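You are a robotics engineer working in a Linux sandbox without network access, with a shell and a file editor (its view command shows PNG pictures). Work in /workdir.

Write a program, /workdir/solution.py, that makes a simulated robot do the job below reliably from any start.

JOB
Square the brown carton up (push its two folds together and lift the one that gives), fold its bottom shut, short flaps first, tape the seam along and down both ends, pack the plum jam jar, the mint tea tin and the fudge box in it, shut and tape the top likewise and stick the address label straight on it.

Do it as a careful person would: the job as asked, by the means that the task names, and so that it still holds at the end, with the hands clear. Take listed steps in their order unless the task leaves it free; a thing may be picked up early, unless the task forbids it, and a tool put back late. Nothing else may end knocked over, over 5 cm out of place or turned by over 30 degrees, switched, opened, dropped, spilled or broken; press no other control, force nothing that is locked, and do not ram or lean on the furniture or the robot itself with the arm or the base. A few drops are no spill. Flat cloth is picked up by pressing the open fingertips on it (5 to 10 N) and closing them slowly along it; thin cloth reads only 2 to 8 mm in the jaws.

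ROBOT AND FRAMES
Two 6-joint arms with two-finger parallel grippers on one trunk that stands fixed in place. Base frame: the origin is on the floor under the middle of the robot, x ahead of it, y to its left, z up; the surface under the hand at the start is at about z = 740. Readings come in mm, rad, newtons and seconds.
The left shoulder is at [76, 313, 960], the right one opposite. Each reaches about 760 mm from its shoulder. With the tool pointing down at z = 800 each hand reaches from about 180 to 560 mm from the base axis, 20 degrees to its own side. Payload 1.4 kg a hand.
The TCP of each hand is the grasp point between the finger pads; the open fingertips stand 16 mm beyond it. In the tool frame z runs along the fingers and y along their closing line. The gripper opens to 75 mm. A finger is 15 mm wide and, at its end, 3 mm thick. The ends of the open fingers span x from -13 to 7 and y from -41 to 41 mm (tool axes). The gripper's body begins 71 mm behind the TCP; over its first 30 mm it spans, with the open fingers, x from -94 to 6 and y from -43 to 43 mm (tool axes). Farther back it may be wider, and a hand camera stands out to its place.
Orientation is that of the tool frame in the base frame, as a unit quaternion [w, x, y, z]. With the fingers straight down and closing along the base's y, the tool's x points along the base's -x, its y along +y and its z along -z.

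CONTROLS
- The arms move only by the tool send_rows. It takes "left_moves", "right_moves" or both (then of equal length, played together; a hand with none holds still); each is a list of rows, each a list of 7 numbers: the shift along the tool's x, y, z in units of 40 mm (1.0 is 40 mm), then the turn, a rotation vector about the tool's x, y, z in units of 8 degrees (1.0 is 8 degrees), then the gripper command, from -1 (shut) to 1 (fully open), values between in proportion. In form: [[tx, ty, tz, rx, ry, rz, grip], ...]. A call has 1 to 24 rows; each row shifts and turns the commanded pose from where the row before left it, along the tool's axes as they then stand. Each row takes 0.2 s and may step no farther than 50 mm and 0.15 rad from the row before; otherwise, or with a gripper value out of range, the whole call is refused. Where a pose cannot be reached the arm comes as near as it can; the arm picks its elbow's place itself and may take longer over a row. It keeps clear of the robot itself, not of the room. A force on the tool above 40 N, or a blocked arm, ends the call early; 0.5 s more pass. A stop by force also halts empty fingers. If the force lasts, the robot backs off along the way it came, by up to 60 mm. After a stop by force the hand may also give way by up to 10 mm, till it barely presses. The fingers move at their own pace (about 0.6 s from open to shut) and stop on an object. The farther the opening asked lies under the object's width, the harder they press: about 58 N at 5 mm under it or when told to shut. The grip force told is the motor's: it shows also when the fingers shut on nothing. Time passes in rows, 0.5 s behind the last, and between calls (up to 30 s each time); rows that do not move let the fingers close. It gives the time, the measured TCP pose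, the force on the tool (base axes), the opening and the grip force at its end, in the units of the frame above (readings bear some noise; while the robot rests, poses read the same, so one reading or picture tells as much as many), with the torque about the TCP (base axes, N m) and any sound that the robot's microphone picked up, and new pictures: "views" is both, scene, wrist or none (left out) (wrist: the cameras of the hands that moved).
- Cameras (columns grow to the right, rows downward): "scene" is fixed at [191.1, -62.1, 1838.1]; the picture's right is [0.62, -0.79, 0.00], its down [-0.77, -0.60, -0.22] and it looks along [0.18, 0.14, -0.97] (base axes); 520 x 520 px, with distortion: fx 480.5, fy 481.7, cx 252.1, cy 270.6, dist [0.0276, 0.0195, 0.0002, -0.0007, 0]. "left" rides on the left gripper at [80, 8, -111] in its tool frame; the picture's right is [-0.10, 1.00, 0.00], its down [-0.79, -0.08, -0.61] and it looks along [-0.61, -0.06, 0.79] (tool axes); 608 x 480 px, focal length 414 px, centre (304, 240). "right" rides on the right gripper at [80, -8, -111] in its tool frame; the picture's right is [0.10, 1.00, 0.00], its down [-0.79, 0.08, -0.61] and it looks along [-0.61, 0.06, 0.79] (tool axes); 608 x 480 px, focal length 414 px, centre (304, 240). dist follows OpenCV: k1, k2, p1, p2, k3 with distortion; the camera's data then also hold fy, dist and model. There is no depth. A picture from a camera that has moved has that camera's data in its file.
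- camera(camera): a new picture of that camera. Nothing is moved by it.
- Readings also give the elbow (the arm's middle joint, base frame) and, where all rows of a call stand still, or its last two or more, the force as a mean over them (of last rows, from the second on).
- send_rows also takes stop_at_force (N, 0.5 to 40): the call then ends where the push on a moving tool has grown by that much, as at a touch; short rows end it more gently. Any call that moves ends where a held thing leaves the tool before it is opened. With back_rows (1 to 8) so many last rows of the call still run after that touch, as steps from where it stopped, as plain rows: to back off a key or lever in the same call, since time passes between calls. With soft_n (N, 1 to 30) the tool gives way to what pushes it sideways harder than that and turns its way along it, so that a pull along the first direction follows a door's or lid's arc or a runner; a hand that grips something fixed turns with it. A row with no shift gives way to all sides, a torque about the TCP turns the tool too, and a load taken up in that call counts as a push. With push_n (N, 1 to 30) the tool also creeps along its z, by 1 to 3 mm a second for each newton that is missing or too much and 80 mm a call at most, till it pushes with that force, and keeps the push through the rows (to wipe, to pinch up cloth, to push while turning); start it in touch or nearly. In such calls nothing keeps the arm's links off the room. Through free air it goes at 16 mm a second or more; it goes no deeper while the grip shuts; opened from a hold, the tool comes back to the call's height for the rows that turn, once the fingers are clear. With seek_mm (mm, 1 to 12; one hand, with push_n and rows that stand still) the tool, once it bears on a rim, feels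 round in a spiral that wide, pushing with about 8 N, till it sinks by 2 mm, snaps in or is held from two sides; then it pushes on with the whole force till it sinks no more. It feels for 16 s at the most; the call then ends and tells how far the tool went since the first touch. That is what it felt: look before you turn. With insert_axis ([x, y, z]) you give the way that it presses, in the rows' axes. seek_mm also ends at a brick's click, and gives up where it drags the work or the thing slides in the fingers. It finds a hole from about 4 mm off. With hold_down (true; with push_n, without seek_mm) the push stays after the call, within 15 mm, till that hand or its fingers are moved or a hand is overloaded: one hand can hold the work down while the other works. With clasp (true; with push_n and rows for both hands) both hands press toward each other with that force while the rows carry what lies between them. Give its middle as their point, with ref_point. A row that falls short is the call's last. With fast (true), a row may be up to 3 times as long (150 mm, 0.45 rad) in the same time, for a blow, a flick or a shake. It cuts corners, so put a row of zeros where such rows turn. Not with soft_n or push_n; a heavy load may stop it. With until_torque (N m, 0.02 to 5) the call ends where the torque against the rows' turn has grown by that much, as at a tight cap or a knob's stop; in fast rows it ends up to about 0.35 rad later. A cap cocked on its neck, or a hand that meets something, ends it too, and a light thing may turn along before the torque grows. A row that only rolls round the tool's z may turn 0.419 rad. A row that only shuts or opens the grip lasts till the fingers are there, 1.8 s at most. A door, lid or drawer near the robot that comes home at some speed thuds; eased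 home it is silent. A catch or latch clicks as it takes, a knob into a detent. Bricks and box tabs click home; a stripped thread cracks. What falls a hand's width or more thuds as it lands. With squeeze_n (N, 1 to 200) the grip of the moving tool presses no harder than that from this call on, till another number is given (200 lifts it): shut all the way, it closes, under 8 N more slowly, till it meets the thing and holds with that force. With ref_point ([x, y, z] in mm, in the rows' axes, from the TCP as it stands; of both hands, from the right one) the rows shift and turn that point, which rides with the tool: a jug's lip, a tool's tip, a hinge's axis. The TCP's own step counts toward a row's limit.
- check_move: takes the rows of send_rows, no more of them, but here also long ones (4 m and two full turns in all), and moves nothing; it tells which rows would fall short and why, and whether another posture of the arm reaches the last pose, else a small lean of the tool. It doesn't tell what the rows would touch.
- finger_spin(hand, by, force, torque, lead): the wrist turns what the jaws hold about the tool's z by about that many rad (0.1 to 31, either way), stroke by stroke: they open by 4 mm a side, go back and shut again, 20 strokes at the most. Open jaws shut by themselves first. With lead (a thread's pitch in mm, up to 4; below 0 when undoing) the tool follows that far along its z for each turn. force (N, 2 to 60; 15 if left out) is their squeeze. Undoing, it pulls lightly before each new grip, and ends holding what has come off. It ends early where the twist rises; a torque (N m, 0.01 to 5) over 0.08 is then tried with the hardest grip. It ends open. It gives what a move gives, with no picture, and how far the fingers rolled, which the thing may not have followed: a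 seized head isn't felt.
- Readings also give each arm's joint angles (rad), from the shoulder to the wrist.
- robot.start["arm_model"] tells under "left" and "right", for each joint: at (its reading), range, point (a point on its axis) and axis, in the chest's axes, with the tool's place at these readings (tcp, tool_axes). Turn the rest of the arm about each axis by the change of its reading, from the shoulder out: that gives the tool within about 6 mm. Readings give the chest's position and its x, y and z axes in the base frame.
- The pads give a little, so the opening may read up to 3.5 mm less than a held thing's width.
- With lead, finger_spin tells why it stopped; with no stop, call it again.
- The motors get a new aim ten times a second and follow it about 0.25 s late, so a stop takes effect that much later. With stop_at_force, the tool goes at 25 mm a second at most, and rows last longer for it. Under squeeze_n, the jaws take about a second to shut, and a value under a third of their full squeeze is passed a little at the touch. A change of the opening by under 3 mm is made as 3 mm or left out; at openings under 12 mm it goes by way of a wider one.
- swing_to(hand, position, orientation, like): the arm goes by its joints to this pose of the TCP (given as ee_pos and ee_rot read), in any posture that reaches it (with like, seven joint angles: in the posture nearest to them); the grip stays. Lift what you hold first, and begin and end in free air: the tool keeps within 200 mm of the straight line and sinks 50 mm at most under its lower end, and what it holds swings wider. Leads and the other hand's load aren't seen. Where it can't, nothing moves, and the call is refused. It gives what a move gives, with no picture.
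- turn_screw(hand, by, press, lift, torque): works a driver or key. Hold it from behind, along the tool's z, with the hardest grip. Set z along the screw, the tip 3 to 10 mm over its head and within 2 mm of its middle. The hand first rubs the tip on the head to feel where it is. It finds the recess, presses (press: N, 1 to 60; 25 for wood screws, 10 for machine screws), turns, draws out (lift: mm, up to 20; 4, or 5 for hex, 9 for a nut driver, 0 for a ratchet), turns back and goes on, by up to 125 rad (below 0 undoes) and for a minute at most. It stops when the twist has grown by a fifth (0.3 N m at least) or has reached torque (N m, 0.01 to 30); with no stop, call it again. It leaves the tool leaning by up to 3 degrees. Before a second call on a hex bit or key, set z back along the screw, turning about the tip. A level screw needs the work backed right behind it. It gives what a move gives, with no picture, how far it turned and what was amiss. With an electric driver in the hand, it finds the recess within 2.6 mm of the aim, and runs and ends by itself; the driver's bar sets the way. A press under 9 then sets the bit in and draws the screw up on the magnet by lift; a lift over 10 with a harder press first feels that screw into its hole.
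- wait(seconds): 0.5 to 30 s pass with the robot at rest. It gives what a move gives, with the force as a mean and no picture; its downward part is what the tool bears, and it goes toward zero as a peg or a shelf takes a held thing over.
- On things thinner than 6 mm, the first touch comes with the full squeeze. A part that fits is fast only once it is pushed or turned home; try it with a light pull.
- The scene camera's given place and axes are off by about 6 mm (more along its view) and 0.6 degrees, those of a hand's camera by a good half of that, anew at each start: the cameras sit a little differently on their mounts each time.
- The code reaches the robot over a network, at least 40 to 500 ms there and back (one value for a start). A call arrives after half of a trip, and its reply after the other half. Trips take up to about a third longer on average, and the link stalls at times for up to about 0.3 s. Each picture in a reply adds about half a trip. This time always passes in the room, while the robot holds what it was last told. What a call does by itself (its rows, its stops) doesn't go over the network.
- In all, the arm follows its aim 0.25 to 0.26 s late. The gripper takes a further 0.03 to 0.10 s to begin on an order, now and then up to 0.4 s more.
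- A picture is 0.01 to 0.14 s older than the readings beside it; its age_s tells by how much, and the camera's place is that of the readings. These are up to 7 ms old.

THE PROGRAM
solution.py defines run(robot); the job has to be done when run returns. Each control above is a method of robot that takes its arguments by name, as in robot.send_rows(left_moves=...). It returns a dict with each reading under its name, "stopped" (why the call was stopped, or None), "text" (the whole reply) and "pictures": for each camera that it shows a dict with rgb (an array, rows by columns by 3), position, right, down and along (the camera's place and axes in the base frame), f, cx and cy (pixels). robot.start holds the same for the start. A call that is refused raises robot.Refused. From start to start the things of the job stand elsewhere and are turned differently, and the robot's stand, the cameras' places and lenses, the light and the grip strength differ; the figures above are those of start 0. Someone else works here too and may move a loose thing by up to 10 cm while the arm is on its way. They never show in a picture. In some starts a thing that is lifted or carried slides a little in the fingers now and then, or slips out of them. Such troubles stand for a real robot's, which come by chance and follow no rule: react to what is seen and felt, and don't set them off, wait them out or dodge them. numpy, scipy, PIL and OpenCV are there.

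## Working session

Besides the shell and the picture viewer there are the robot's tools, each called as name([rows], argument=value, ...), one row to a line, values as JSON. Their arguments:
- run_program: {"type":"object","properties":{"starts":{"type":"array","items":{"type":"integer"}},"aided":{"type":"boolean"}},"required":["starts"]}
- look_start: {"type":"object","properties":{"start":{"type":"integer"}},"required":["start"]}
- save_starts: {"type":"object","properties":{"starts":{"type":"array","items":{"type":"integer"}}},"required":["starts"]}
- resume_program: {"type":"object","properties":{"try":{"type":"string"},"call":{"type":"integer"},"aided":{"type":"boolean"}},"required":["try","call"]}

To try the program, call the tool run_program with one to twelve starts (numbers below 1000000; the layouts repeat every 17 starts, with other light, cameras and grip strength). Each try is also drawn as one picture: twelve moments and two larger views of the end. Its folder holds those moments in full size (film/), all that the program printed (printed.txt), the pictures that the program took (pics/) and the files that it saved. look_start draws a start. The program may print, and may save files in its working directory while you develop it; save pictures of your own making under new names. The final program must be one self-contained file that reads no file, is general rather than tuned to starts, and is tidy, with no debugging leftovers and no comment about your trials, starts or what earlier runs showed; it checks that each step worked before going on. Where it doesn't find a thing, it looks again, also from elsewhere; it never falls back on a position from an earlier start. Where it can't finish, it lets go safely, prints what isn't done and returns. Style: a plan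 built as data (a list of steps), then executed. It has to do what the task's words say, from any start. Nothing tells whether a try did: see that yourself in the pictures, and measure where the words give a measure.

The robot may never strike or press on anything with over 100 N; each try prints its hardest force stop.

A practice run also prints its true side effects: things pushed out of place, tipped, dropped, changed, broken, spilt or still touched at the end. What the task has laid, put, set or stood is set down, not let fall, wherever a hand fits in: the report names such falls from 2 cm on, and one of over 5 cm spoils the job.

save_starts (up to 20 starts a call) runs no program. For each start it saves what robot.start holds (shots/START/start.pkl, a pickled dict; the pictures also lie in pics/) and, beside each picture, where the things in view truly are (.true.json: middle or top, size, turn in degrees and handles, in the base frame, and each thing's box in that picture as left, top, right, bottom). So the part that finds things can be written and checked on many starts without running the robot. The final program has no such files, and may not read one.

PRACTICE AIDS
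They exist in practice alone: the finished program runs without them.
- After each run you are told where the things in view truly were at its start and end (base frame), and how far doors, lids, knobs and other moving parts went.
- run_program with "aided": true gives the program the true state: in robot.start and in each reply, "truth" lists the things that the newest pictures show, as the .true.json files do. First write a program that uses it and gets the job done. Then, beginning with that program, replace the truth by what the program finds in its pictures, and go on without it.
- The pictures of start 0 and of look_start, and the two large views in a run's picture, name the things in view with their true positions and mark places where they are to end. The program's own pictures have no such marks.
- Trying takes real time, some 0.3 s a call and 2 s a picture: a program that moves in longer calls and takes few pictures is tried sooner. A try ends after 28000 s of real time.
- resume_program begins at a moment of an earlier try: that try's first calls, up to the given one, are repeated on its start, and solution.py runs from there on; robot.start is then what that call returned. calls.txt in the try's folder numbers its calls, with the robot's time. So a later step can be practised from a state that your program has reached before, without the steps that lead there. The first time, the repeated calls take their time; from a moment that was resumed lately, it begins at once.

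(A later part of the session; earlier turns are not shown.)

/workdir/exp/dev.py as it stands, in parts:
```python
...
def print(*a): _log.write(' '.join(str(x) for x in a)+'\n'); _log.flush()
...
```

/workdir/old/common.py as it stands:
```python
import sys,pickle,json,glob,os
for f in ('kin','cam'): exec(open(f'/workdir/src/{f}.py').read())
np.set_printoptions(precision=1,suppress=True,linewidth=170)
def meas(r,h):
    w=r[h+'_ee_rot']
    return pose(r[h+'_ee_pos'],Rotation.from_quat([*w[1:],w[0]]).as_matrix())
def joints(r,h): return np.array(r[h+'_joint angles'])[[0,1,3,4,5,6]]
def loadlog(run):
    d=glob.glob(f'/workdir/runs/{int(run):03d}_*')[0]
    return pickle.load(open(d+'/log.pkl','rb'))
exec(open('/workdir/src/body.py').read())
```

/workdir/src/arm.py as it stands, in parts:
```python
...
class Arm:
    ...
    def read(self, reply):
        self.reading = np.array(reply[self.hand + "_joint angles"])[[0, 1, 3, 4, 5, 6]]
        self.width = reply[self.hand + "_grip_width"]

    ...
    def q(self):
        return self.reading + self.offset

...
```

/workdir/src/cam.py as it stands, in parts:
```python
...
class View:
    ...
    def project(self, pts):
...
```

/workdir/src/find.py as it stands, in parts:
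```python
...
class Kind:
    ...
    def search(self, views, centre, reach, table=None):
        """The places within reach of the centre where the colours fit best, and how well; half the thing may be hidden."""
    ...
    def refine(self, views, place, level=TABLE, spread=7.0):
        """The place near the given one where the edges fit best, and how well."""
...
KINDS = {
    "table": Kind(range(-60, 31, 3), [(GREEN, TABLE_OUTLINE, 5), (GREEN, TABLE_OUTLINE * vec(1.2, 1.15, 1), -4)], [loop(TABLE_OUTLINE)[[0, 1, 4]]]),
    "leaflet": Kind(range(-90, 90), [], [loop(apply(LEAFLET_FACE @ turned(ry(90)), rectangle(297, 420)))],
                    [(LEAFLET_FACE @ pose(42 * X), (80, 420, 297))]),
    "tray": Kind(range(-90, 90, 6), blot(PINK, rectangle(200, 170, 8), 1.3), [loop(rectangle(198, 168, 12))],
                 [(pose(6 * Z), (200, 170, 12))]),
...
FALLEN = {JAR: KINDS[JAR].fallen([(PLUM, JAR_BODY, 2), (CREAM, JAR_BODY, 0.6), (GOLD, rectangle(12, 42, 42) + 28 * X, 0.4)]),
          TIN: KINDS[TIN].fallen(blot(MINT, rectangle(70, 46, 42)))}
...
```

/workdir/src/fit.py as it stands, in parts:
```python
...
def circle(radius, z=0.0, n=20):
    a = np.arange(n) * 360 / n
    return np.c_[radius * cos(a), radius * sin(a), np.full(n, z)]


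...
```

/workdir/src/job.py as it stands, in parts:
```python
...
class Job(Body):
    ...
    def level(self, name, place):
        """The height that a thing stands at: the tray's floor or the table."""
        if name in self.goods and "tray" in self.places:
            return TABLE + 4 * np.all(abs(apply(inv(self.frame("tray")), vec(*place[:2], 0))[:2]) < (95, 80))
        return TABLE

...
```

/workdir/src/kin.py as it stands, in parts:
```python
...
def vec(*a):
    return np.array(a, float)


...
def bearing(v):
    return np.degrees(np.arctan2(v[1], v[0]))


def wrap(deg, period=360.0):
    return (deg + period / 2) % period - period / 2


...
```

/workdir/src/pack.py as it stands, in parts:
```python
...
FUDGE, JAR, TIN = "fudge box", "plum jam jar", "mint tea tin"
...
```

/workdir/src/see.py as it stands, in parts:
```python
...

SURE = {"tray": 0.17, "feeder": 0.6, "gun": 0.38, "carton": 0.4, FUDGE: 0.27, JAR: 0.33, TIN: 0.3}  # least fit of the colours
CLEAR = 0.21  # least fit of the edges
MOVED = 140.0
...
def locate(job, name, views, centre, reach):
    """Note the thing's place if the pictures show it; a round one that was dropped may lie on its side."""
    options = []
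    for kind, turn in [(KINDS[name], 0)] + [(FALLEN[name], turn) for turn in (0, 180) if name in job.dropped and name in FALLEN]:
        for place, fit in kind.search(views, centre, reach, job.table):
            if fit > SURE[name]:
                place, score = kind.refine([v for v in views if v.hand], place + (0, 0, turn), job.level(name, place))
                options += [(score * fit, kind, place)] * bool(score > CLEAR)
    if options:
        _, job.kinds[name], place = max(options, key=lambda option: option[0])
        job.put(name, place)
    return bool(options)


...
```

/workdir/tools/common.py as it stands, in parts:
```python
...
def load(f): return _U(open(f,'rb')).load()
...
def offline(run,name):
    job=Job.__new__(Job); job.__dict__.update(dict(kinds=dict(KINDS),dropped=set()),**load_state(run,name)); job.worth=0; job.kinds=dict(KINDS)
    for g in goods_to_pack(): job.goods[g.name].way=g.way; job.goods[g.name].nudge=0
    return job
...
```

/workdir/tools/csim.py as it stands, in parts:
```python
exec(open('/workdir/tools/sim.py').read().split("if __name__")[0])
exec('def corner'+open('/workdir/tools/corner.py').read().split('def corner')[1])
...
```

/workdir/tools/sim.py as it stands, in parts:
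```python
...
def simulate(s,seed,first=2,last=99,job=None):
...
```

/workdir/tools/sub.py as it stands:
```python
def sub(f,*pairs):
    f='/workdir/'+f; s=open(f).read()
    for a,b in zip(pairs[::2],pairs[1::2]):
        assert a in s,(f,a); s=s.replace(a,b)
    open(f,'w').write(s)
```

```bash
cd /workdir && awk '$1>=889 && $1<=912' runs/110_start302/trace.txt | cut -c1-90; awk '$1>=480 && $1<=487' runs/110_start302/trace.txt | cut -c1-90; cat > /tmp/a.py <<'E'
exec(open('tools/common.py').read())
job=offline('110_302','20'); job.dropped={JAR}
d=load('runs/110_start302/data/0500_locate.pkl'); t=d['truth'][JAR]; print({k:t[k] for k in t if k in('centre','yaw','tilt','size')}, d['places'])
job.places=d['places']
V=d['views']
for kind in (KINDS[JAR],FALLEN[JAR]):
    for p,f in kind.search(V,t['centre'][:2],140,job.table)[:3]:
        print(p,round(f,2),[ (q.round(),round(s,2)) for q,s in [kind.refine([v for v in V if v.hand],p+(0,0,turn),job.level(JAR,p)) for turn in (0,180)]])
d2=load('runs/110_start302/data/0507_locate.pkl')
ims=[]
for v in V+d2['views'][1:]:
    im=v.rgb.copy(); c=v.project(vec(*t['centre'])); cv2.circle(im,tuple(int(k) for k in c),30,(255,0,0),1); ims.append(cv2.resize(im,(380,300),interpolation=cv2.INTER_AREA))
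cv2.imwrite('/tmp/v.png',np.hstack(ims[:4])[...,::-1])
E
python3 /tmp/a.py
```

```text
889 follow:741 t1977 l [ 309.5 350.5 1077.6] F[ 1. -0.5 -0.4] w0
890 follow:741 t1980 r [ 622.2 -396.9 820.3] F[ 0.5 -0.2 -2.4] w22
892 feel_down:821 t1982 r [ 606.6 -395.2 780.8] F[-0.6 0.1 0.4] w22
893 feel_down:821 t1983 r [ 606.7 -396.5 760.5] F[-0.2 0.1 1.2] w22
894 feel_down:821 t1984 r [ 609.5 -398. 754.8] F[ 0.1 0. -0.2] w22
895 feel_down:822 t1986 r [ 608.5 -397.1 748.3] F[ 0.8 -0.3 -3.9] w22
896 drag_tray:2473 t1988 r [ 610.4 -398.7 750.3] F[-0.1 0.2 0. ] w22
897 can:34 t1991 r [ 610.8 -398.4 749.9] F[-0.3 0.2 0.3] w3
898 can:34 t1992 l [ 308.9 349.8 1076.6] F[ 0.8 -0.4 -0.2] w0 r [ 610.8 -398.4 749.9] F[-0
899 drag_tray:2475 t1997 r [ 521.6 -260.3 749.8] F[-1.4 2.4 0.8] w3
900 drag_tray:2475 t2001 r [ 473.5 -185.9 749.3] F[-1.5 2.5 1. ] w3
901 release:678 t2002 r [ 473.7 -184.9 750.3] F[-1.4 2.3 0.8] w3
902 release:679 t2003 r [ 472.2 -180.8 749.3] F[-1.1 1.6 0.8] w21
903 release:680 t2004 r [ 468.4 -177.3 804.7] F[-0.8 1. 1.7] w21
904 swing:696 t2005 r [ 467.8 -175.6 805.2] F[-0.5 0.7 1.5] w21
905 follow:741 t2007 r [392.3 -91.9 925.5] F[ 0. -0.1 1.7] w75
907 follow:741 t2010 r [ 443.1 -234.1 935. ] F[ 0.6 0.2 -1.8] w75
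910 follow:741 t2013 r [ 279.8 -349.3 1083.8] F[-2.1 0.5 1.8] w0
480 pick_up:2099 t1086 r [ 620.3 -264.8 799.9] F[ 0.3 -0. -0.2] w75
481 pick_up:2099 t1088 r [ 626.7 -263.7 788.1] F[ 0.9 0.3 -0.8] w75
482 can:34 t1089 r [ 628.6 -261.6 789.1] F[-0.7 -0.2 0.2] w53
483 can:34 t1090 l [ 310.5 348.9 1076. ] F[-0.4 0. 0.4] w0 r [ 628.6 -261.6 789.1] F[-0.7 
484 pick_up:2106 t1091 r [ 627.4 -262. 822.6] F[-3.1 -0.6 2.2] w53
485 follow:741 t1093 r [ 600.4 -238.8 985. ] F[ -7.3 1. -13.6] w31
486 follow:741 t1096 r [ 277.8 -349.6 1082.9] F[ 0.3 0.3 -0.7] w0
487 swing:696 t1097 r [ 277.7 -348.4 1083.2] F[ 0.1 0.1 -0.4] w0
{'centre': [671.0, -388.0, 771.0], 'size': [54.0, 54.0, 68.0], 'yaw': -129.0, 'tilt': 90} {'table': array([ 294. , -485.9,  -45.6]), 'leaflet': array([ 407. , -610.7,  -39.8]), 'tray': array([ 661. , -326.5,  -30.6]), 'feeder': array([  18.3, -518.4,  -45.1]), 'gun': array([-174.3, -566.8,  -52.9]), 'carton': array([ 244.6, -187.7,  -40. ]), 'fudge box': array([ 303.5, -350. ,  -60.4]), 'plum jam jar': array([ 605.1, -239. ,   -0. ]), 'mint tea tin': array([ 721. , -345.9,   14.9])}
[ 619. -372.    0.] 0.11 [(array([ 610., -360.,   -0.]), np.float64(0.1)), (array([ 610., -360.,  180.]), np.float64(0.1))]
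[ 531. -528.    0.] 0.01 [(array([ 531., -528.,    0.]), 0.0), (array([ 531., -528.,  180.]), 0.0)]
[ 811. -528.    0.] 0.0 [(array([ 789., -517.,   -0.]), np.float64(-0.0)), (array([ 789., -517.,  180.]), np.float64(-0.0))]
[ 567. -528.  120.] 0.4 [(array([ 567., -528.,  120.]), 0.0), (array([ 567., -528.,  300.]), 0.0)]
[ 675. -396.  130.] 0.33 [(array([ 674., -388.,  141.]), np.float64(0.54)), (array([ 675., -387.,  320.]), np.float64(0.47))]
[ 811. -260. -180.] 0.04 [(array([ 812., -277., -178.]), np.float64(0.09)), (array([ 816., -277.,    3.]), np.float64(0.08))]
```

```bash
cd /workdir && cat > /tmp/e.py <<'E'
exec(open('tools/sub.py').read().split("if __name__")[0])
sub('src/see.py','''            if fit > SURE[name]:
''','''            if fit > 0.72 * SURE[name]:
''','''bool(score > CLEAR)
''','''bool(score > CLEAR * max(SURE[name] / fit, 1) ** 2)
''','''    """Note the thing's place if the pictures show it; a round one that was dropped may lie on its side."""
''','''    """Note the thing's place if the pictures show it; clear edges make up for doubtful colours.

    A round thing that was dropped may lie on its side.
    """
''','''# least fit of the colours
''','''# a sure fit of the colours
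''')
E
python3 /tmp/e.py; tools/b exp/all.py; cat tools/csim.py | head -50; cat tools/sim.py | head -70
```

```text
exec(open('/workdir/tools/sim.py').read().split("if __name__")[0])
exec('def corner'+open('/workdir/tools/corner.py').read().split('def corner')[1])
TRIES=2
_w=works
def works(job,step):
    t=time.time(); job.worth=0; ok=_w(job,step); c=job.carton
    tidy(job.n,step.what[:22],ok,f'{time.time()-t:.0f}s w{job.worth:.1f}',c.base().round() if abs(c.T[2,1])>.5 else np.r_[c.T[:2,3],wrap(bearing(c.T[:,1])-90,180)].round(),job.places['tray'].round() if 'r' in step.what[:6] or 'tray' in step.what else '',*job.notes); job.notes.clear()
    if ok:
        d=dict(job.__dict__); d.pop('kinds'); d.pop('left'); d['views']=[]; pickle.dump((d,dict(BASE_SHIFT)),open(f'/tmp/cs_{s}_{job.n+1}.pkl','wb'))
    return ok
s=int(sys.argv[1]); job=corner(s); first=int(sys.argv[2]) if len(sys.argv)>2 else 2
if first>2:
    d,b=pickle.load(open(f'/tmp/cs_{s}_{first}.pkl','rb')); job.__dict__.update(d); BASE_SHIFT.update(b)
    Job.fresh=lambda j:{k:d[k] for k in('goods','gun_home','gun_in_hand')}
simulate(s,0,first,int(sys.argv[3]) if len(sys.argv)>3 else 99,job=job)
# planning-only run of the whole chain against a robot that goes where it is told:  tools/par tools/sim.py '[(layout,seed),..]'
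exec(open('/workdir/tools/common.py').read())
import traceback
class Fake:
    class Refused(Exception): pass
DRIFT={'draw':((3,1,1),(6,5,4)),'lift':((5,1,0),(3,4,1)),'push':((0,5,-1),(2,1,1)),'set the':((2,3,-1),(5,8,3)),'stand':((9,-3,0),(6,2,1)),'far short':((4,-2,0),(4,2,1)),
       "bottom's second":((0,0,0),(3,22,2)),'turn':((0,0,0),(4,2,3)),'bring':((0,0,0),(4,4,2))}
def call(job,name,**a):
    job.moves+=name!='camera'; job.calls+=1
    for h,arm in job.arms.items():
        arm.reading=(np.delete(a['like'],2) if name=='swing_to' and a['hand']==h else ik(h,arm.aim)-arm.offset); arm.width=arm.width if arm.holds else arm.opening
    job.sounds+=['rip']; return dict(stopped=None,text='')
Body.call=call
_rows=Arm.rows
def rows(arm,aims,op):
    q=ik(arm.hand,np.array(aims)); c=clearance(body(arm.hand,q,op[-1]),TRUNK).min(); m=margin(q-arm.offset).min()
    if c<2 or m<0.02:
        fr=[f.name for f in traceback.extract_stack() if f.name not in('rows','move','<dictcomp>','ease')][-1]; J.notes.append(f'{J.n}:{fr} tr{c:.0f} m{m:.2f}')
    return _rows(arm,aims,op)
Arm.rows=rows
def grasp(job,hand,a,b,what,*r,**k): job.grip(hand,0); job.arms[hand].holds=what; job.arms[hand].width=(a+b)/2; job.things.pop(what,None)
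Body.grasp=grasp; Body.look=lambda job,c:FakeView; Arm.learn=lambda *a:None
def feel_down(job,**p): job.move(**p); return p
Body.feel_down=feel_down
def locate(*a): return True
def see_near(*a): return True
def fit_held(job,views,frames,spread,*a): return 0*spread
_lah=look_at_held
def look_at_held(job,*a):
    V=_lah(job,*a)
    if not V: job.notes.append(f'{job.n}:no held view')
    return V
class FakeView: T=pose((0,0,2000))
_loosen=loosen
def loosen(job):
    try: _loosen(job)
    except Failed as e:
        if 'rim' not in str(e): raise
    job.expect(lying(job.carton.base(),14))
def sim_see(job):
    if job.seen is job.carton and job.seen_at==job.moves: return
    clear_hands(job); c=job.carton; m,s=next((v for k,v in DRIFT.items() if k in job.what),((0,0,0),(1.5,1.5,.7))); d=job.noise.normal(m,s)
    if abs(c.T[2,1])>.5: c=lying(c.base()+d,c.shear+job.noise.normal(0,1)*(c.shear>5))
    else: c=Carton(shifted(flat(*c.T[:2,3])@turned(rz(d[2]))@flat(*-c.T[:2,3])@c.T,d*(1,1,0)),c.shear-6*('stand' in job.what),c.flaps+np.r_[job.noise.normal(0,1.5,4),0,0,0,0])
    job.expect(c); middle=corners(c).mean(0)
    n=sum(can(job.look_at,h,middle,430,bearing(middle-arm_base(h))+15*SIDE[h],55) for h in HANDS if not job.arms[h].holds)
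    if not n: job.notes.append(f'{job.n}:no view')
    job.seen,job.seen_at=job.carton,job.moves
look_names=('see_carton','see_tape'); see_carton=sim_see
def attempt(job,what,action):
    try: action(job)
    except Failed as e:
        tb=[t.name for t in traceback.extract_tb(e.__traceback__) if t.name not in('<lambda>','attempt','best','best_of','best_place')]
        note=f'{job.n}:!{">".join(tb[-2:])} {str(e)[:32]}'
        if note not in job.notes: job.notes.append(note)
        for h in HANDS: can(job.back_off,h)
        return str(e)
def simulate(s,seed,first=2,last=99,job=None):
    global J
    J=job=job or layout(s); job.robot=Fake; job.notes=[]; job.calls=0; job.noise=np.random.default_rng(seed+100*s); job.sounds=[]; t=time.time(); job.at={}
    job.goods={g.name:g for g in goods_to_pack()}; job.taping_places={}; job.gun_in_hand=GUN_AS_TAKEN; job.gun_home=job.places['gun']; job.tray_home=getattr(job,'tray_home',None); job.seen=job.carton; job.seen_at=-1
    for k,v in Job.__dict__.get('fresh',lambda j:{})(job).items(): setattr(job,k,v)
    def wrap_(n,st):
        def do(job):
            job.n,job.what=n,st.what; job.at[n]=job.carton; st.do(job)
        return st._replace(do=do,look=sim_see if st.look and st.look.__name__ in look_names else st.look)
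    try: carry_out(job,[wrap_(n,st) for n,st in enumerate(PLAN)][first:last]); end='ok'
    except Failed as e: end=f'FAILED {job.n}'
    c=job.carton
    tidy(f'L{s}/{seed}',end,f'{time.time()-t:.0f}s',*(['at',c.base().round() if abs(c.T[2,1])>.5 else np.r_[c.T[:2,3],wrap(bearing(c.T[:,1])-90,180)].round()] if end!='ok' else []),'; '.join(dict.fromkeys(job.notes)))
```

```bash
cd /workdir && cat > tools/rsim.py <<'E'
# planning sim from real states:  tools/par tools/rsim.py '[("110_283",seed),..]'
exec(open('/workdir/tools/sim.py').read().split("if __name__")[0])
_dt=drag_tray
def drag_tray(job,goal): _dt(job,goal); job.notes.append(f'{job.n}:tray {job.places["tray"].round()}')
_sc=shift_carton
def shift_carton(job,places): _sc(job,places); c=job.carton; job.notes.append(f'{job.n}:carton {np.r_[c.T[:2,3],wrap(bearing(c.T[:,1])-90,180)].round()}')
for r,seed in eval(sys.argv[1]):
    job=offline(r,'2'); job.tray_home=None; print(r,end=' '); simulate(int(r.split('_')[1])%17,seed,job=job)
E
time tools/par tools/rsim.py '[("110_283",0),("110_300",1),("109_232",2),("110_302",3)]'
```

```text
110_283 L11/0 ok 101s 2:tray [667 -316 -37]; 32:carton [331 -117 -72]; 33:tray [589 -116 -82]
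109_232 L11/2 ok 93s 2:tray [673 -321 -37]; 27:carton [473 -100 -33]; 32:carton [335 -140 -76]; 33:tray [592 -122 -82]
110_300 L11/1 ok 98s 2:tray [673 -342 -37]; 13:carton [426 -120 -35]; 32:carton [343 -128 -74]; 33:tray [596 -116 -82]
110_302 L13/3 ok 94s 2:tray [655 -346 -34]; 13:carton [424 -140 -38]; 27:carton [424 -140 -44]; 32:carton [322 -258 -72]; 33:tray [535 -122 -49]
real	3m15.212s
user	5m56.709s
sys	0m10.675s
```

```bash
cd /workdir && cat src/ORDER && tools/b exp/all.py && cat $(cat src/ORDER) > solution.py && wc solution.py && python3 -c "import ast;ast.parse(open('solution.py').read())" && grep -n "truth\|open(\|pickle\|import " solution.py | head -30
```

```text
src/kin.py src/cam.py src/body.py src/arm.py src/calib.py src/fit.py src/carton.py src/survey.py src/square.py
src/gun.py
src/turn.py
src/flaps.py
src/tape.py
src/pack.py
src/label.py
src/find.py
src/tray.py
src/see.py src/watch.py src/job.py
  3170  20024 154667 solution.py
1:import collections
2:import contextlib
3:import itertools
4:import re
6:import cv2
7:import numpy as np
8:from scipy.ndimage import uniform_filter
9:from scipy.spatial.distance import cdist
10:from scipy.spatial.transform import Rotation
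```

run_program(starts=[400,401,402,403,404,405,406,407,408,409,410,411])

```text
start 400: the program ran to its end; ended at 1093 s after 387 calls; force stops 0; side effects: none; picture: runs/111_start400/film.png
truly, at the start (base frame, mm): brown carton middle [355.0, 100.0, 742.0], turned -90.0 degrees; plum jam jar middle [471.0, 364.0, 778.0], turned 102.0 degrees; brown carton inside top [310.0, 100.0, 818.0], turned -90.0 degrees; mint tea tin middle [450.0, 467.0, 779.0], turned 102.0 degrees; fudge box middle [543.0, 435.0, 764.0], turned 104.0 degrees; address label middle [424.0, -255.0, 815.0], turned -90.0 degrees; brown carton back bottom flap middle [266.0, -50.0, 751.0], turned to 0.0 degrees (shut 90.0, open 0.0); brown carton back wall middle [355.0, -50.0, 751.0], turned to 178.0 degrees (shut 90.0, open 0.0); brown carton front bottom flap middle [266.0, 100.0, 742.0], turned to 0.0 degrees (shut 90.0, open 0.0); brown carton left bottom flap middle [270.0, 135.0, 748.0], turned to 0.0 degrees (shut 90.0, open 0.0); brown carton left wall middle [355.0, 135.0, 748.0], turned to 2.0 degrees (shut 90.0, open 0.0); brown carton back top flap middle [444.0, -50.0, 751.0], turned to 0.0 degrees (shut 90.0, open 0.0); brown carton front top flap middle [444.0, 100.0, 742.0], turned to 0.0 degrees (shut 90.0, open 0.0); brown carton left top flap middle [440.0, 135.0, 748.0], turned to 0.0 degrees (shut 90.0, open 0.0); gift tray middle [499.0, 426.0, 746.0], turned 102.0 degrees; label feeder middle [450.0, -255.0, 777.0], turned -90.0 degrees
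truly, at the end (base frame, mm): brown carton middle [394.0, 116.0, 854.0], turned -91.0 degrees; plum jam jar middle [471.0, 364.0, 778.0], turned 102.0 degrees; mint tea tin middle [450.0, 467.0, 779.0], turned 102.0 degrees; fudge box middle [543.0, 435.0, 764.0], turned 104.0 degrees; address label middle [424.0, -255.0, 815.0], turned -90.0 degrees; brown carton front top flap middle [305.0, 116.0, 854.0], turned to 1.1 degrees (shut 90.0, open 0.0); brown carton right top flap middle [308.0, 37.0, 965.0], turned to 0.1 degrees (shut 90.0, open 0.0); blue tape gun middle [391.0, -407.0, 769.0], turned 0.0 degrees; brown carton right wall middle [393.0, 36.0, 965.0], turned to 88.7 degrees (shut 90.0, open 0.0); label feeder middle [450.0, -255.0, 777.0], turned -90.0 degrees; brown carton back top flap middle [304.0, -37.0, 853.0], turned to 0.3 degrees (shut 90.0, open 0.0); brown carton right bottom flap middle [440.0, 36.0, 927.0], turned to 90.0 degrees (shut 90.0, open 0.0); brown carton front bottom flap middle [444.0, 77.0, 853.0], turned to 90.3 degrees (shut 90.0, open 0.0); brown carton back wall middle [393.0, -38.0, 853.0], turned to 91.3 degrees (shut 90.0, open 0.0); gift tray middle [499.0, 426.0, 746.0], turned 102.0 degrees; brown carton back bottom flap middle [444.0, 0.0, 854.0], turned to 90.2 degrees (shut 90.0, open 0.0)
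truly, parts that move: brown carton back bottom flap turns from 90 (shut) to 0 (open) degrees: 0 at the start, -10.5 to 90.3 on the way, 90.2 at the end; brown carton back wall turns from 90 (shut) to 0 (open) degrees: 178 at the start, 45 to 178 on the way, 91.3 at the end; brown carton front bottom flap turns from 90 (shut) to 0 (open) degrees: 0 at the start, -1.7 to 90.3 on the way, 90.3 at the end; brown carton left bottom flap turns from 90 (shut) to 0 (open) degrees: 0 at the start, 0 to 105.8 on the way, 90 at the end; brown carton left wall turns from 90 (shut) to 0 (open) degrees: 2 at the start, 2 to 135 on the way, 88.7 at the end; brown carton back top flap turns from 90 (shut) to 0 (open) degrees: 0 at the start, -1.3 to 2.9 on the way, 0.3 at the end; brown carton front top flap turns from 90 (shut) to 0 (open) degrees: 0 at the start, -2.2 to 9.7 on the way, 1.1 at the end; brown carton left top flap turns from 90 (shut) to 0 (open) degrees: 0 at the start, 0 to 3.7 on the way, 1.2 at the end
trouble as I turn the carton open end up: no room or reach for the hands
trouble as I turn the carton open end up: no room or reach for the hands
trouble as I turn the carton open end up: no room or reach for the hands
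trouble as I turn the carton open end up: no room or reach for the hands
trouble as I turn the carton open end up: no room or reach for the hands
trouble as I turn the carton open end up: no room or reach for the hands
trouble as I turn the carton open end up: no room or reach for the hands
I could not turn the carton open end up: no room or reach for the hands. Not done: turn the carton open end up; spread flaps that lean in; pack the fudge box; pack the plum jam jar; pack the mint tea tin; fold the top's near short flap; crease the top's near short flap; fold the top's far short flap; fold the top's first long flap; fold the top's second long flap; bring the top within the tape gun's reach; tape the top; lay the tape gun down; put the tape gun back; stick the label on; make way for the tray; put the tray back; take the hands away.

start 401: the program ran to its end; ended at 1867 s after 928 calls; force stops 0; side effects: none; picture: runs/111_start401/film.png
truly, at the start (base frame, mm): brown carton middle [449.0, 54.0, 742.0], turned -93.0 degrees; plum jam jar middle [568.0, 406.0, 778.0], turned -66.0 degrees; brown carton inside top [404.0, 57.0, 818.0], turned -93.0 degrees; mint tea tin middle [611.0, 310.0, 779.0], turned -66.0 degrees; fudge box middle [513.0, 320.0, 764.0], turned -64.0 degrees; address label middle [485.0, -311.0, 815.0], turned -96.0 degrees; brown carton back bottom flap middle [352.0, -91.0, 751.0], turned to 0.0 degrees (shut 90.0, open 0.0); brown carton front bottom flap middle [360.0, 59.0, 742.0], turned to 0.0 degrees (shut 90.0, open 0.0); brown carton left bottom flap middle [366.0, 94.0, 748.0], turned to 0.0 degrees (shut 90.0, open 0.0); brown carton back wall middle [441.0, -95.0, 751.0], turned to 178.0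 degrees (shut 90.0, open 0.0); brown carton left wall middle [451.0, 89.0, 748.0], turned to 2.0 degrees (shut 90.0, open 0.0); brown carton back top flap middle [530.0, -100.0, 751.0], turned to 0.0 degrees (shut 90.0, open 0.0); brown carton front top flap middle [538.0, 50.0, 742.0], turned to 0.0 degrees (shut 90.0, open 0.0); brown carton left top flap middle [536.0, 85.0, 748.0], turned to 0.0 degrees (shut 90.0, open 0.0); label feeder middle [511.0, -314.0, 777.0], turned -96.0 degrees; gift tray middle [554.0, 339.0, 746.0], turned -66.0 degrees
truly, at the end (base frame, mm): brown carton middle [470.0, 118.0, 792.0], turned -12.0 degrees; address label middle [451.0, 15.0, 845.0], turned -102.0 degrees; brown carton left top flap middle [384.0, 58.0, 839.0], turned to 90.0 degrees (shut 90.0, open 0.0); brown carton back top flap middle [449.0, 5.0, 843.0], turned to 90.2 degrees (shut 90.0, open 0.0); brown carton front top flap middle [463.0, 81.0, 843.0], turned to 90.3 degrees (shut 90.0, open 0.0); brown carton left wall middle [346.0, 66.0, 792.0], turned to 89.0 degrees (shut 90.0, open 0.0); brown carton back wall middle [441.0, -33.0, 792.0], turned to 91.0 degrees (shut 90.0, open 0.0); brown carton right top flap middle [528.0, 27.0, 839.0], turned to 89.9 degrees (shut 90.0, open 0.0); brown carton right wall middle [565.0, 19.0, 792.0], turned to 89.0 degrees (shut 90.0, open 0.0); label feeder middle [511.0, -314.0, 777.0], turned -96.0 degrees; gift tray middle [554.0, 339.0, 746.0], turned -66.0 degrees
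truly, parts that move: brown carton back bottom flap turns from 90 (shut) to 0 (open) degrees: 0 at the start, -10.3 to 90.3 on the way, 90 at the end; brown carton front bottom flap turns from 90 (shut) to 0 (open) degrees: 0 at the start, 0 to 90.3 on the way, 90 at the end; brown carton left bottom flap turns from 90 (shut) to 0 (open) degrees: 0 at the start, 0 to 108.8 on the way, 89.7 at the end; brown carton back wall turns from 90 (shut) to 0 (open) degrees: 178 at the start, 45 to 178 on the way, 91 at the end; brown carton left wall turns from 90 (shut) to 0 (open) degrees: 2 at the start, 2 to 135 on the way, 89 at the end; brown carton back top flap turns from 90 (shut) to 0 (open) degrees: 0 at the start, -2 to 90.3 on the way, 90.2 at the end; brown carton front top flap turns from 90 (shut) to 0 (open) degrees: 0 at the start, -0.8 to 90.3 on the way, 90.3 at the end; brown carton left top flap turns from 90 (shut) to 0 (open) degrees: 0 at the start, 0 to 161.5 on the way, 90 at the end
trouble as I pack the fudge box: the fudge box slipped out of the fingers
trouble as I pack the fudge box: no room or reach for the hands
trouble as I pack the fudge box: no room or reach for the left hand
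trouble as I tape the top: the gun has swung round in the fingers
The carton is packed, taped and labelled.

start 402: the program ran to its end; ended at 1926 s after 833 calls; force stops 0; side effects: pk tray was pushed out of place; picture: runs/111_start402/film.png
truly, at the start (base frame, mm): brown carton middle [261.0, -185.0, 742.0], turned -111.0 degrees; plum jam jar middle [564.0, -176.0, 778.0], turned 98.0 degrees; brown carton inside top [219.0, -169.0, 818.0], turned -111.0 degrees; mint tea tin middle [550.0, -72.0, 779.0], turned 98.0 degrees; fudge box middle [641.0, -111.0, 764.0], turned 100.0 degrees; address label middle [87.0, -529.0, 815.0], turned -142.0 degrees; brown carton back top flap middle [289.0, -357.0, 751.0], turned to 0.0 degrees (shut 90.0, open 0.0); brown carton back wall middle [207.0, -325.0, 751.0], turned to 178.0 degrees (shut 90.0, open 0.0); carton leaflet middle [398.0, -612.0, 873.0], turned -143.0 degrees; brown carton back bottom flap middle [124.0, -292.0, 751.0], turned to 0.0 degrees (shut 90.0, open 0.0); brown carton front top flap middle [344.0, -217.0, 742.0], turned to 0.0 degrees (shut 90.0, open 0.0); label feeder middle [103.0, -549.0, 777.0], turned -142.0 degrees; brown carton left top flap middle [353.0, -183.0, 748.0], turned to 0.0 degrees (shut 90.0, open 0.0); brown carton left wall middle [274.0, -152.0, 748.0], turned to 2.0 degrees (shut 90.0, open 0.0); brown carton front bottom flap middle [178.0, -153.0, 742.0], turned to 0.0 degrees (shut 90.0, open 0.0); brown carton left bottom flap middle [194.0, -121.0, 748.0], turned to 0.0 degrees (shut 90.0, open 0.0)
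truly, at the end (base frame, mm): brown carton middle [515.0, -32.0, 792.0], turned -33.0 degrees; plum jam jar middle [403.0, -322.0, 774.0], turned 91.0 degrees; mint tea tin middle [298.0, -453.0, 775.0], turned -171.0 degrees; fudge box middle [671.0, -256.0, 764.0], turned 144.0 degrees; address label middle [87.0, -529.0, 815.0], turned -142.0 degrees; brown carton back top flap middle [435.0, -162.0, 881.0], turned to 1.5 degrees (shut 90.0, open 0.0); brown carton back wall middle [434.0, -163.0, 792.0], turned to 91.1 degrees (shut 90.0, open 0.0); brown carton left top flap middle [381.0, -37.0, 877.0], turned to 1.2 degrees (shut 90.0, open 0.0); carton leaflet middle [398.0, -612.0, 873.0], turned -143.0 degrees; brown carton right top flap middle [569.0, -158.0, 877.0], turned to -0.0 degrees (shut 90.0, open 0.0); label feeder middle [103.0, -549.0, 777.0], turned -142.0 degrees; brown carton front top flap middle [514.0, -34.0, 881.0], turned to 3.6 degrees (shut 90.0, open 0.0); brown carton left wall middle [381.0, -37.0, 792.0], turned to 88.9 degrees (shut 90.0, open 0.0); brown carton back bottom flap middle [455.0, -131.0, 742.0], turned to 90.3 degrees (shut 90.0, open 0.0); brown carton right wall middle [569.0, -158.0, 792.0], turned to 88.9 degrees (shut 90.0, open 0.0)
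truly, parts that move: brown carton back top flap turns from 90 (shut) to 0 (open) degrees: 0 at the start, -2 to 2.2 on the way, 1.5 at the end; brown carton back wall turns from 90 (shut) to 0 (open) degrees: 178 at the start, 45 to 178 on the way, 91.1 at the end; brown carton back bottom flap turns from 90 (shut) to 0 (open) degrees: 0 at the start, -12.3 to 90.3 on the way, 90.3 at the end; brown carton front top flap turns from 90 (shut) to 0 (open) degrees: 0 at the start, 0 to 15.8 on the way, 3.6 at the end; brown carton left top flap turns from 90 (shut) to 0 (open) degrees: 0 at the start, 0 to 3.3 on the way, 1.2 at the end; brown carton left wall turns from 90 (shut) to 0 (open) degrees: 2 at the start, 2 to 135 on the way, 88.9 at the end; brown carton front bottom flap turns from 90 (shut) to 0 (open) degrees: 0 at the start, 0 to 90.3 on the way, 90.3 at the end; brown carton left bottom flap turns from 90 (shut) to 0 (open) degrees: 0 at the start, 0 to 107 on the way, 89.9 at the end
trouble as I pack the fudge box: no room or reach for the hands
trouble as I pack the fudge box: no room or reach for the hands
trouble as I pack the fudge box: no room or reach for the hands
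trouble as I pack the fudge box: no room or reach for the hands
trouble as I pack the fudge box: no room or reach for the hands
trouble as I pack the fudge box: no room or reach for the hands
trouble as I pack the fudge box: no room or reach for the hands
trouble as I put the tray back: no room for the tray
I could not pack the fudge box: no room or reach for the hands. Not done: pack the fudge box; pack the plum jam jar; pack the mint tea tin; fold the top's near short flap; crease the top's near short flap; fold the top's far short flap; fold the top's first long flap; fold the top's second long flap; bring the top within the tape gun's reach; tape the top; lay the tape gun down; put the tape gun back; stick the label on; make way for the tray; put the tray back; take the hands away.

start 403: the program ran to its end; ended at 1716 s after 739 calls; force stops 0; side effects: none; picture: runs/111_start403/film.png
truly, at the start (base frame, mm): brown carton middle [477.0, 86.0, 742.0], turned -82.0 degrees; plum jam jar middle [600.0, 461.0, 778.0], turned -44.0 degrees; brown carton inside top [433.0, 80.0, 818.0], turned -82.0 degrees; mint tea tin middle [676.0, 388.0, 779.0], turned -44.0 degrees; fudge box middle [581.0, 362.0, 764.0], turned -42.0 degrees; address label middle [524.0, -250.0, 815.0], turned -97.0 degrees; brown carton back bottom flap middle [409.0, -75.0, 751.0], turned to 0.0 degrees (shut 90.0, open 0.0); brown carton front bottom flap middle [389.0, 74.0, 742.0], turned to 0.0 degrees (shut 90.0, open 0.0); brown carton left bottom flap middle [388.0, 109.0, 748.0], turned to 0.0 degrees (shut 90.0, open 0.0); brown carton back wall middle [497.0, -63.0, 751.0], turned to 178.0 degrees (shut 90.0, open 0.0); brown carton left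 wall middle [472.0, 121.0, 748.0], turned to 2.0 degrees (shut 90.0, open 0.0); brown carton back top flap middle [585.0, -51.0, 751.0], turned to 0.0 degrees (shut 90.0, open 0.0); brown carton left top flap middle [557.0, 132.0, 748.0], turned to 0.0 degrees (shut 90.0, open 0.0); label feeder middle [550.0, -254.0, 777.0], turned -97.0 degrees; brown carton front top flap middle [565.0, 98.0, 742.0], turned to 0.0 degrees (shut 90.0, open 0.0); gift tray middle [612.0, 394.0, 746.0], turned -44.0 degrees
truly, at the end (base frame, mm): brown carton middle [478.0, 143.0, 792.0], turned -15.0 degrees; address label middle [456.0, 38.0, 845.0], turned -106.0 degrees; brown carton left top flap middle [389.0, 88.0, 839.0], turned to 90.0 degrees (shut 90.0, open 0.0); brown carton back top flap middle [451.0, 31.0, 843.0], turned to 90.2 degrees (shut 90.0, open 0.0); brown carton front top flap middle [468.0, 106.0, 843.0], turned to 90.3 degrees (shut 90.0, open 0.0); brown carton left wall middle [352.0, 97.0, 792.0], turned to 88.8 degrees (shut 90.0, open 0.0); brown carton back wall middle [441.0, -6.0, 792.0], turned to 91.2 degrees (shut 90.0, open 0.0); brown carton right top flap middle [531.0, 49.0, 839.0], turned to 89.9 degrees (shut 90.0, open 0.0); brown carton left bottom flap middle [389.0, 88.0, 745.0], turned to 89.7 degrees (shut 90.0, open 0.0); brown carton right wall middle [568.0, 39.0, 792.0], turned to 88.8 degrees (shut 90.0, open 0.0); label feeder middle [550.0, -254.0, 777.0], turned -97.0 degrees; blue tape gun middle [498.0, -417.0, 769.0], turned 1.0 degrees; gift tray middle [612.0, 394.0, 746.0], turned -44.0 degrees
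truly, parts that move: brown carton back bottom flap turns from 90 (shut) to 0 (open) degrees: 0 at the start, -11.7 to 90.3 on the way, 90 at the end; brown carton front bottom flap turns from 90 (shut) to 0 (open) degrees: 0 at the start, 0 to 90.3 on the way, 90 at the end; brown carton left bottom flap turns from 90 (shut) to 0 (open) degrees: 0 at the start, 0 to 99.6 on the way, 89.7 at the end; brown carton back wall turns from 90 (shut) to 0 (open) degrees: 178 at the start, 45 to 178 on the way, 91.2 at the end; brown carton left wall turns from 90 (shut) to 0 (open) degrees: 2 at the start, 2 to 135 on the way, 88.8 at the end; brown carton back top flap turns from 90 (shut) to 0 (open) degrees: 0 at the start, -10.1 to 90.3 on the way, 90.2 at the end; brown carton left top flap turns from 90 (shut) to 0 (open) degrees: 0 at the start, 0 to 160.3 on the way, 90 at the end; brown carton front top flap turns from 90 (shut) to 0 (open) degrees: 0 at the start, -0.3 to 90.3 on the way, 90.3 at the end
The carton is packed, taped and labelled.

start 404: the program ran to its end; ended at 1991 s after 877 calls; force stops 0; side effects: none; picture: runs/111_start404/film.png
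truly, at the start (base frame, mm): plum jam jar middle [533.0, -53.0, 778.0], turned -49.0 degrees; brown carton inside top [212.0, -157.0, 818.0], turned -131.0 degrees; mint tea tin middle [601.0, -132.0, 779.0], turned -49.0 degrees; fudge box middle [505.0, -150.0, 764.0], turned -47.0 degrees; address label middle [59.0, -560.0, 815.0], turned -135.0 degrees; brown carton back top flap middle [213.0, -358.0, 751.0], turned to 0.0 degrees (shut 90.0, open 0.0); carton leaflet middle [424.0, -623.0, 873.0], turned -130.0 degrees; brown carton front top flap middle [312.0, -245.0, 742.0], turned to 0.0 degrees (shut 90.0, open 0.0); brown carton left top flap middle [333.0, -216.0, 748.0], turned to 0.0 degrees (shut 90.0, open 0.0); brown carton back wall middle [147.0, -299.0, 751.0], turned to 178.0 degrees (shut 90.0, open 0.0); brown carton left wall middle [269.0, -160.0, 748.0], turned to 2.0 degrees (shut 90.0, open 0.0); label feeder middle [77.0, -579.0, 777.0], turned -135.0 degrees; brown carton back bottom flap middle [80.0, -240.0, 751.0], turned to 0.0 degrees (shut 90.0, open 0.0); brown carton front bottom flap middle [179.0, -128.0, 742.0], turned to 0.0 degrees (shut 90.0, open 0.0); brown carton left bottom flap middle [205.0, -104.0, 748.0], turned to 0.0 degrees (shut 90.0, open 0.0); gift tray middle [539.0, -121.0, 746.0], turned -49.0 degrees
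truly, at the end (base frame, mm): brown carton middle [367.0, -235.0, 792.0], turned -41.0 degrees; address label middle [311.0, -308.0, 845.0], turned -40.0 degrees; brown carton back top flap middle [291.0, -322.0, 843.0], turned to 90.3 degrees (shut 90.0, open 0.0); brown carton left top flap middle [261.0, -245.0, 839.0], turned to 90.0 degrees (shut 90.0, open 0.0); brown carton front top flap middle [342.0, -264.0, 843.0], turned to 90.3 degrees (shut 90.0, open 0.0); brown carton back wall middle [266.0, -351.0, 792.0], turned to 89.7 degrees (shut 90.0, open 0.0); brown carton right top flap middle [373.0, -340.0, 839.0], turned to 89.9 degrees (shut 90.0, open 0.0); brown carton left wall middle [232.0, -220.0, 792.0], turned to 90.3 degrees (shut 90.0, open 0.0); brown carton right wall middle [402.0, -366.0, 792.0], turned to 90.3 degrees (shut 90.0, open 0.0); label feeder middle [77.0, -579.0, 777.0], turned -135.0 degrees; gift tray middle [542.0, -128.0, 746.0], turned -50.0 degrees; carton leaflet middle [424.0, -623.0, 873.0], turned -130.0 degrees
truly, parts that move: brown carton back top flap turns from 90 (shut) to 0 (open) degrees: 0 at the start, -6 to 90.3 on the way, 90.3 at the end; brown carton front top flap turns from 90 (shut) to 0 (open) degrees: 0 at the start, -0.8 to 90.3 on the way, 90.3 at the end; brown carton left top flap turns from 90 (shut) to 0 (open) degrees: 0 at the start, 0 to 165.8 on the way, 90 at the end; brown carton back wall turns from 90 (shut) to 0 (open) degrees: 178 at the start, 45 to 178 on the way, 89.7 at the end; brown carton left wall turns from 90 (shut) to 0 (open) degrees: 2 at the start, 2 to 135 on the way, 90.3 at the end; brown carton back bottom flap turns from 90 (shut) to 0 (open) degrees: 0 at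 the start, -12.1 to 90.3 on the way, 90 at the end; brown carton front bottom flap turns from 90 (shut) to 0 (open) degrees: 0 at the start, 0 to 90.3 on the way, 90 at the end; brown carton left bottom flap turns from 90 (shut) to 0 (open) degrees: 0 at the start, 0 to 110.6 on the way, 89.7 at the end
The carton is packed, taped and labelled.

start 405: the program ran to its end; ended at 252 s after 108 calls; force stops 0; side effects: none; picture: runs/111_start405/film.png
truly, at the start (base frame, mm): brown carton middle [319.0, 164.0, 742.0], turned -99.0 degrees; plum jam jar middle [442.0, 366.0, 778.0], turned 87.0 degrees; brown carton inside top [275.0, 171.0, 818.0], turned -99.0 degrees; mint tea tin middle [449.0, 470.0, 779.0], turned 87.0 degrees; fudge box middle [531.0, 415.0, 764.0], turned 89.0 degrees; address label middle [461.0, -262.0, 815.0], turned -76.0 degrees; brown carton back wall middle [295.0, 16.0, 751.0], turned to 178.0 degrees (shut 90.0, open 0.0); brown carton back bottom flap middle [207.0, 30.0, 751.0], turned to 0.0 degrees (shut 90.0, open 0.0); brown carton back top flap middle [383.0, 2.0, 751.0], turned to 0.0 degrees (shut 90.0, open 0.0); brown carton front bottom flap middle [231.0, 178.0, 742.0], turned to 0.0 degrees (shut 90.0, open 0.0); brown carton left wall middle [324.0, 199.0, 748.0], turned to 2.0 degrees (shut 90.0, open 0.0); brown carton left bottom flap middle [240.0, 212.0, 748.0], turned to 0.0 degrees (shut 90.0, open 0.0); brown carton front top flap middle [406.0, 150.0, 742.0], turned to 0.0 degrees (shut 90.0, open 0.0); brown carton left top flap middle [408.0, 185.0, 748.0], turned to 0.0 degrees (shut 90.0, open 0.0); gift tray middle [486.0, 418.0, 746.0], turned 87.0 degrees; label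 feeder middle [486.0, -255.0, 777.0], turned -76.0 degrees
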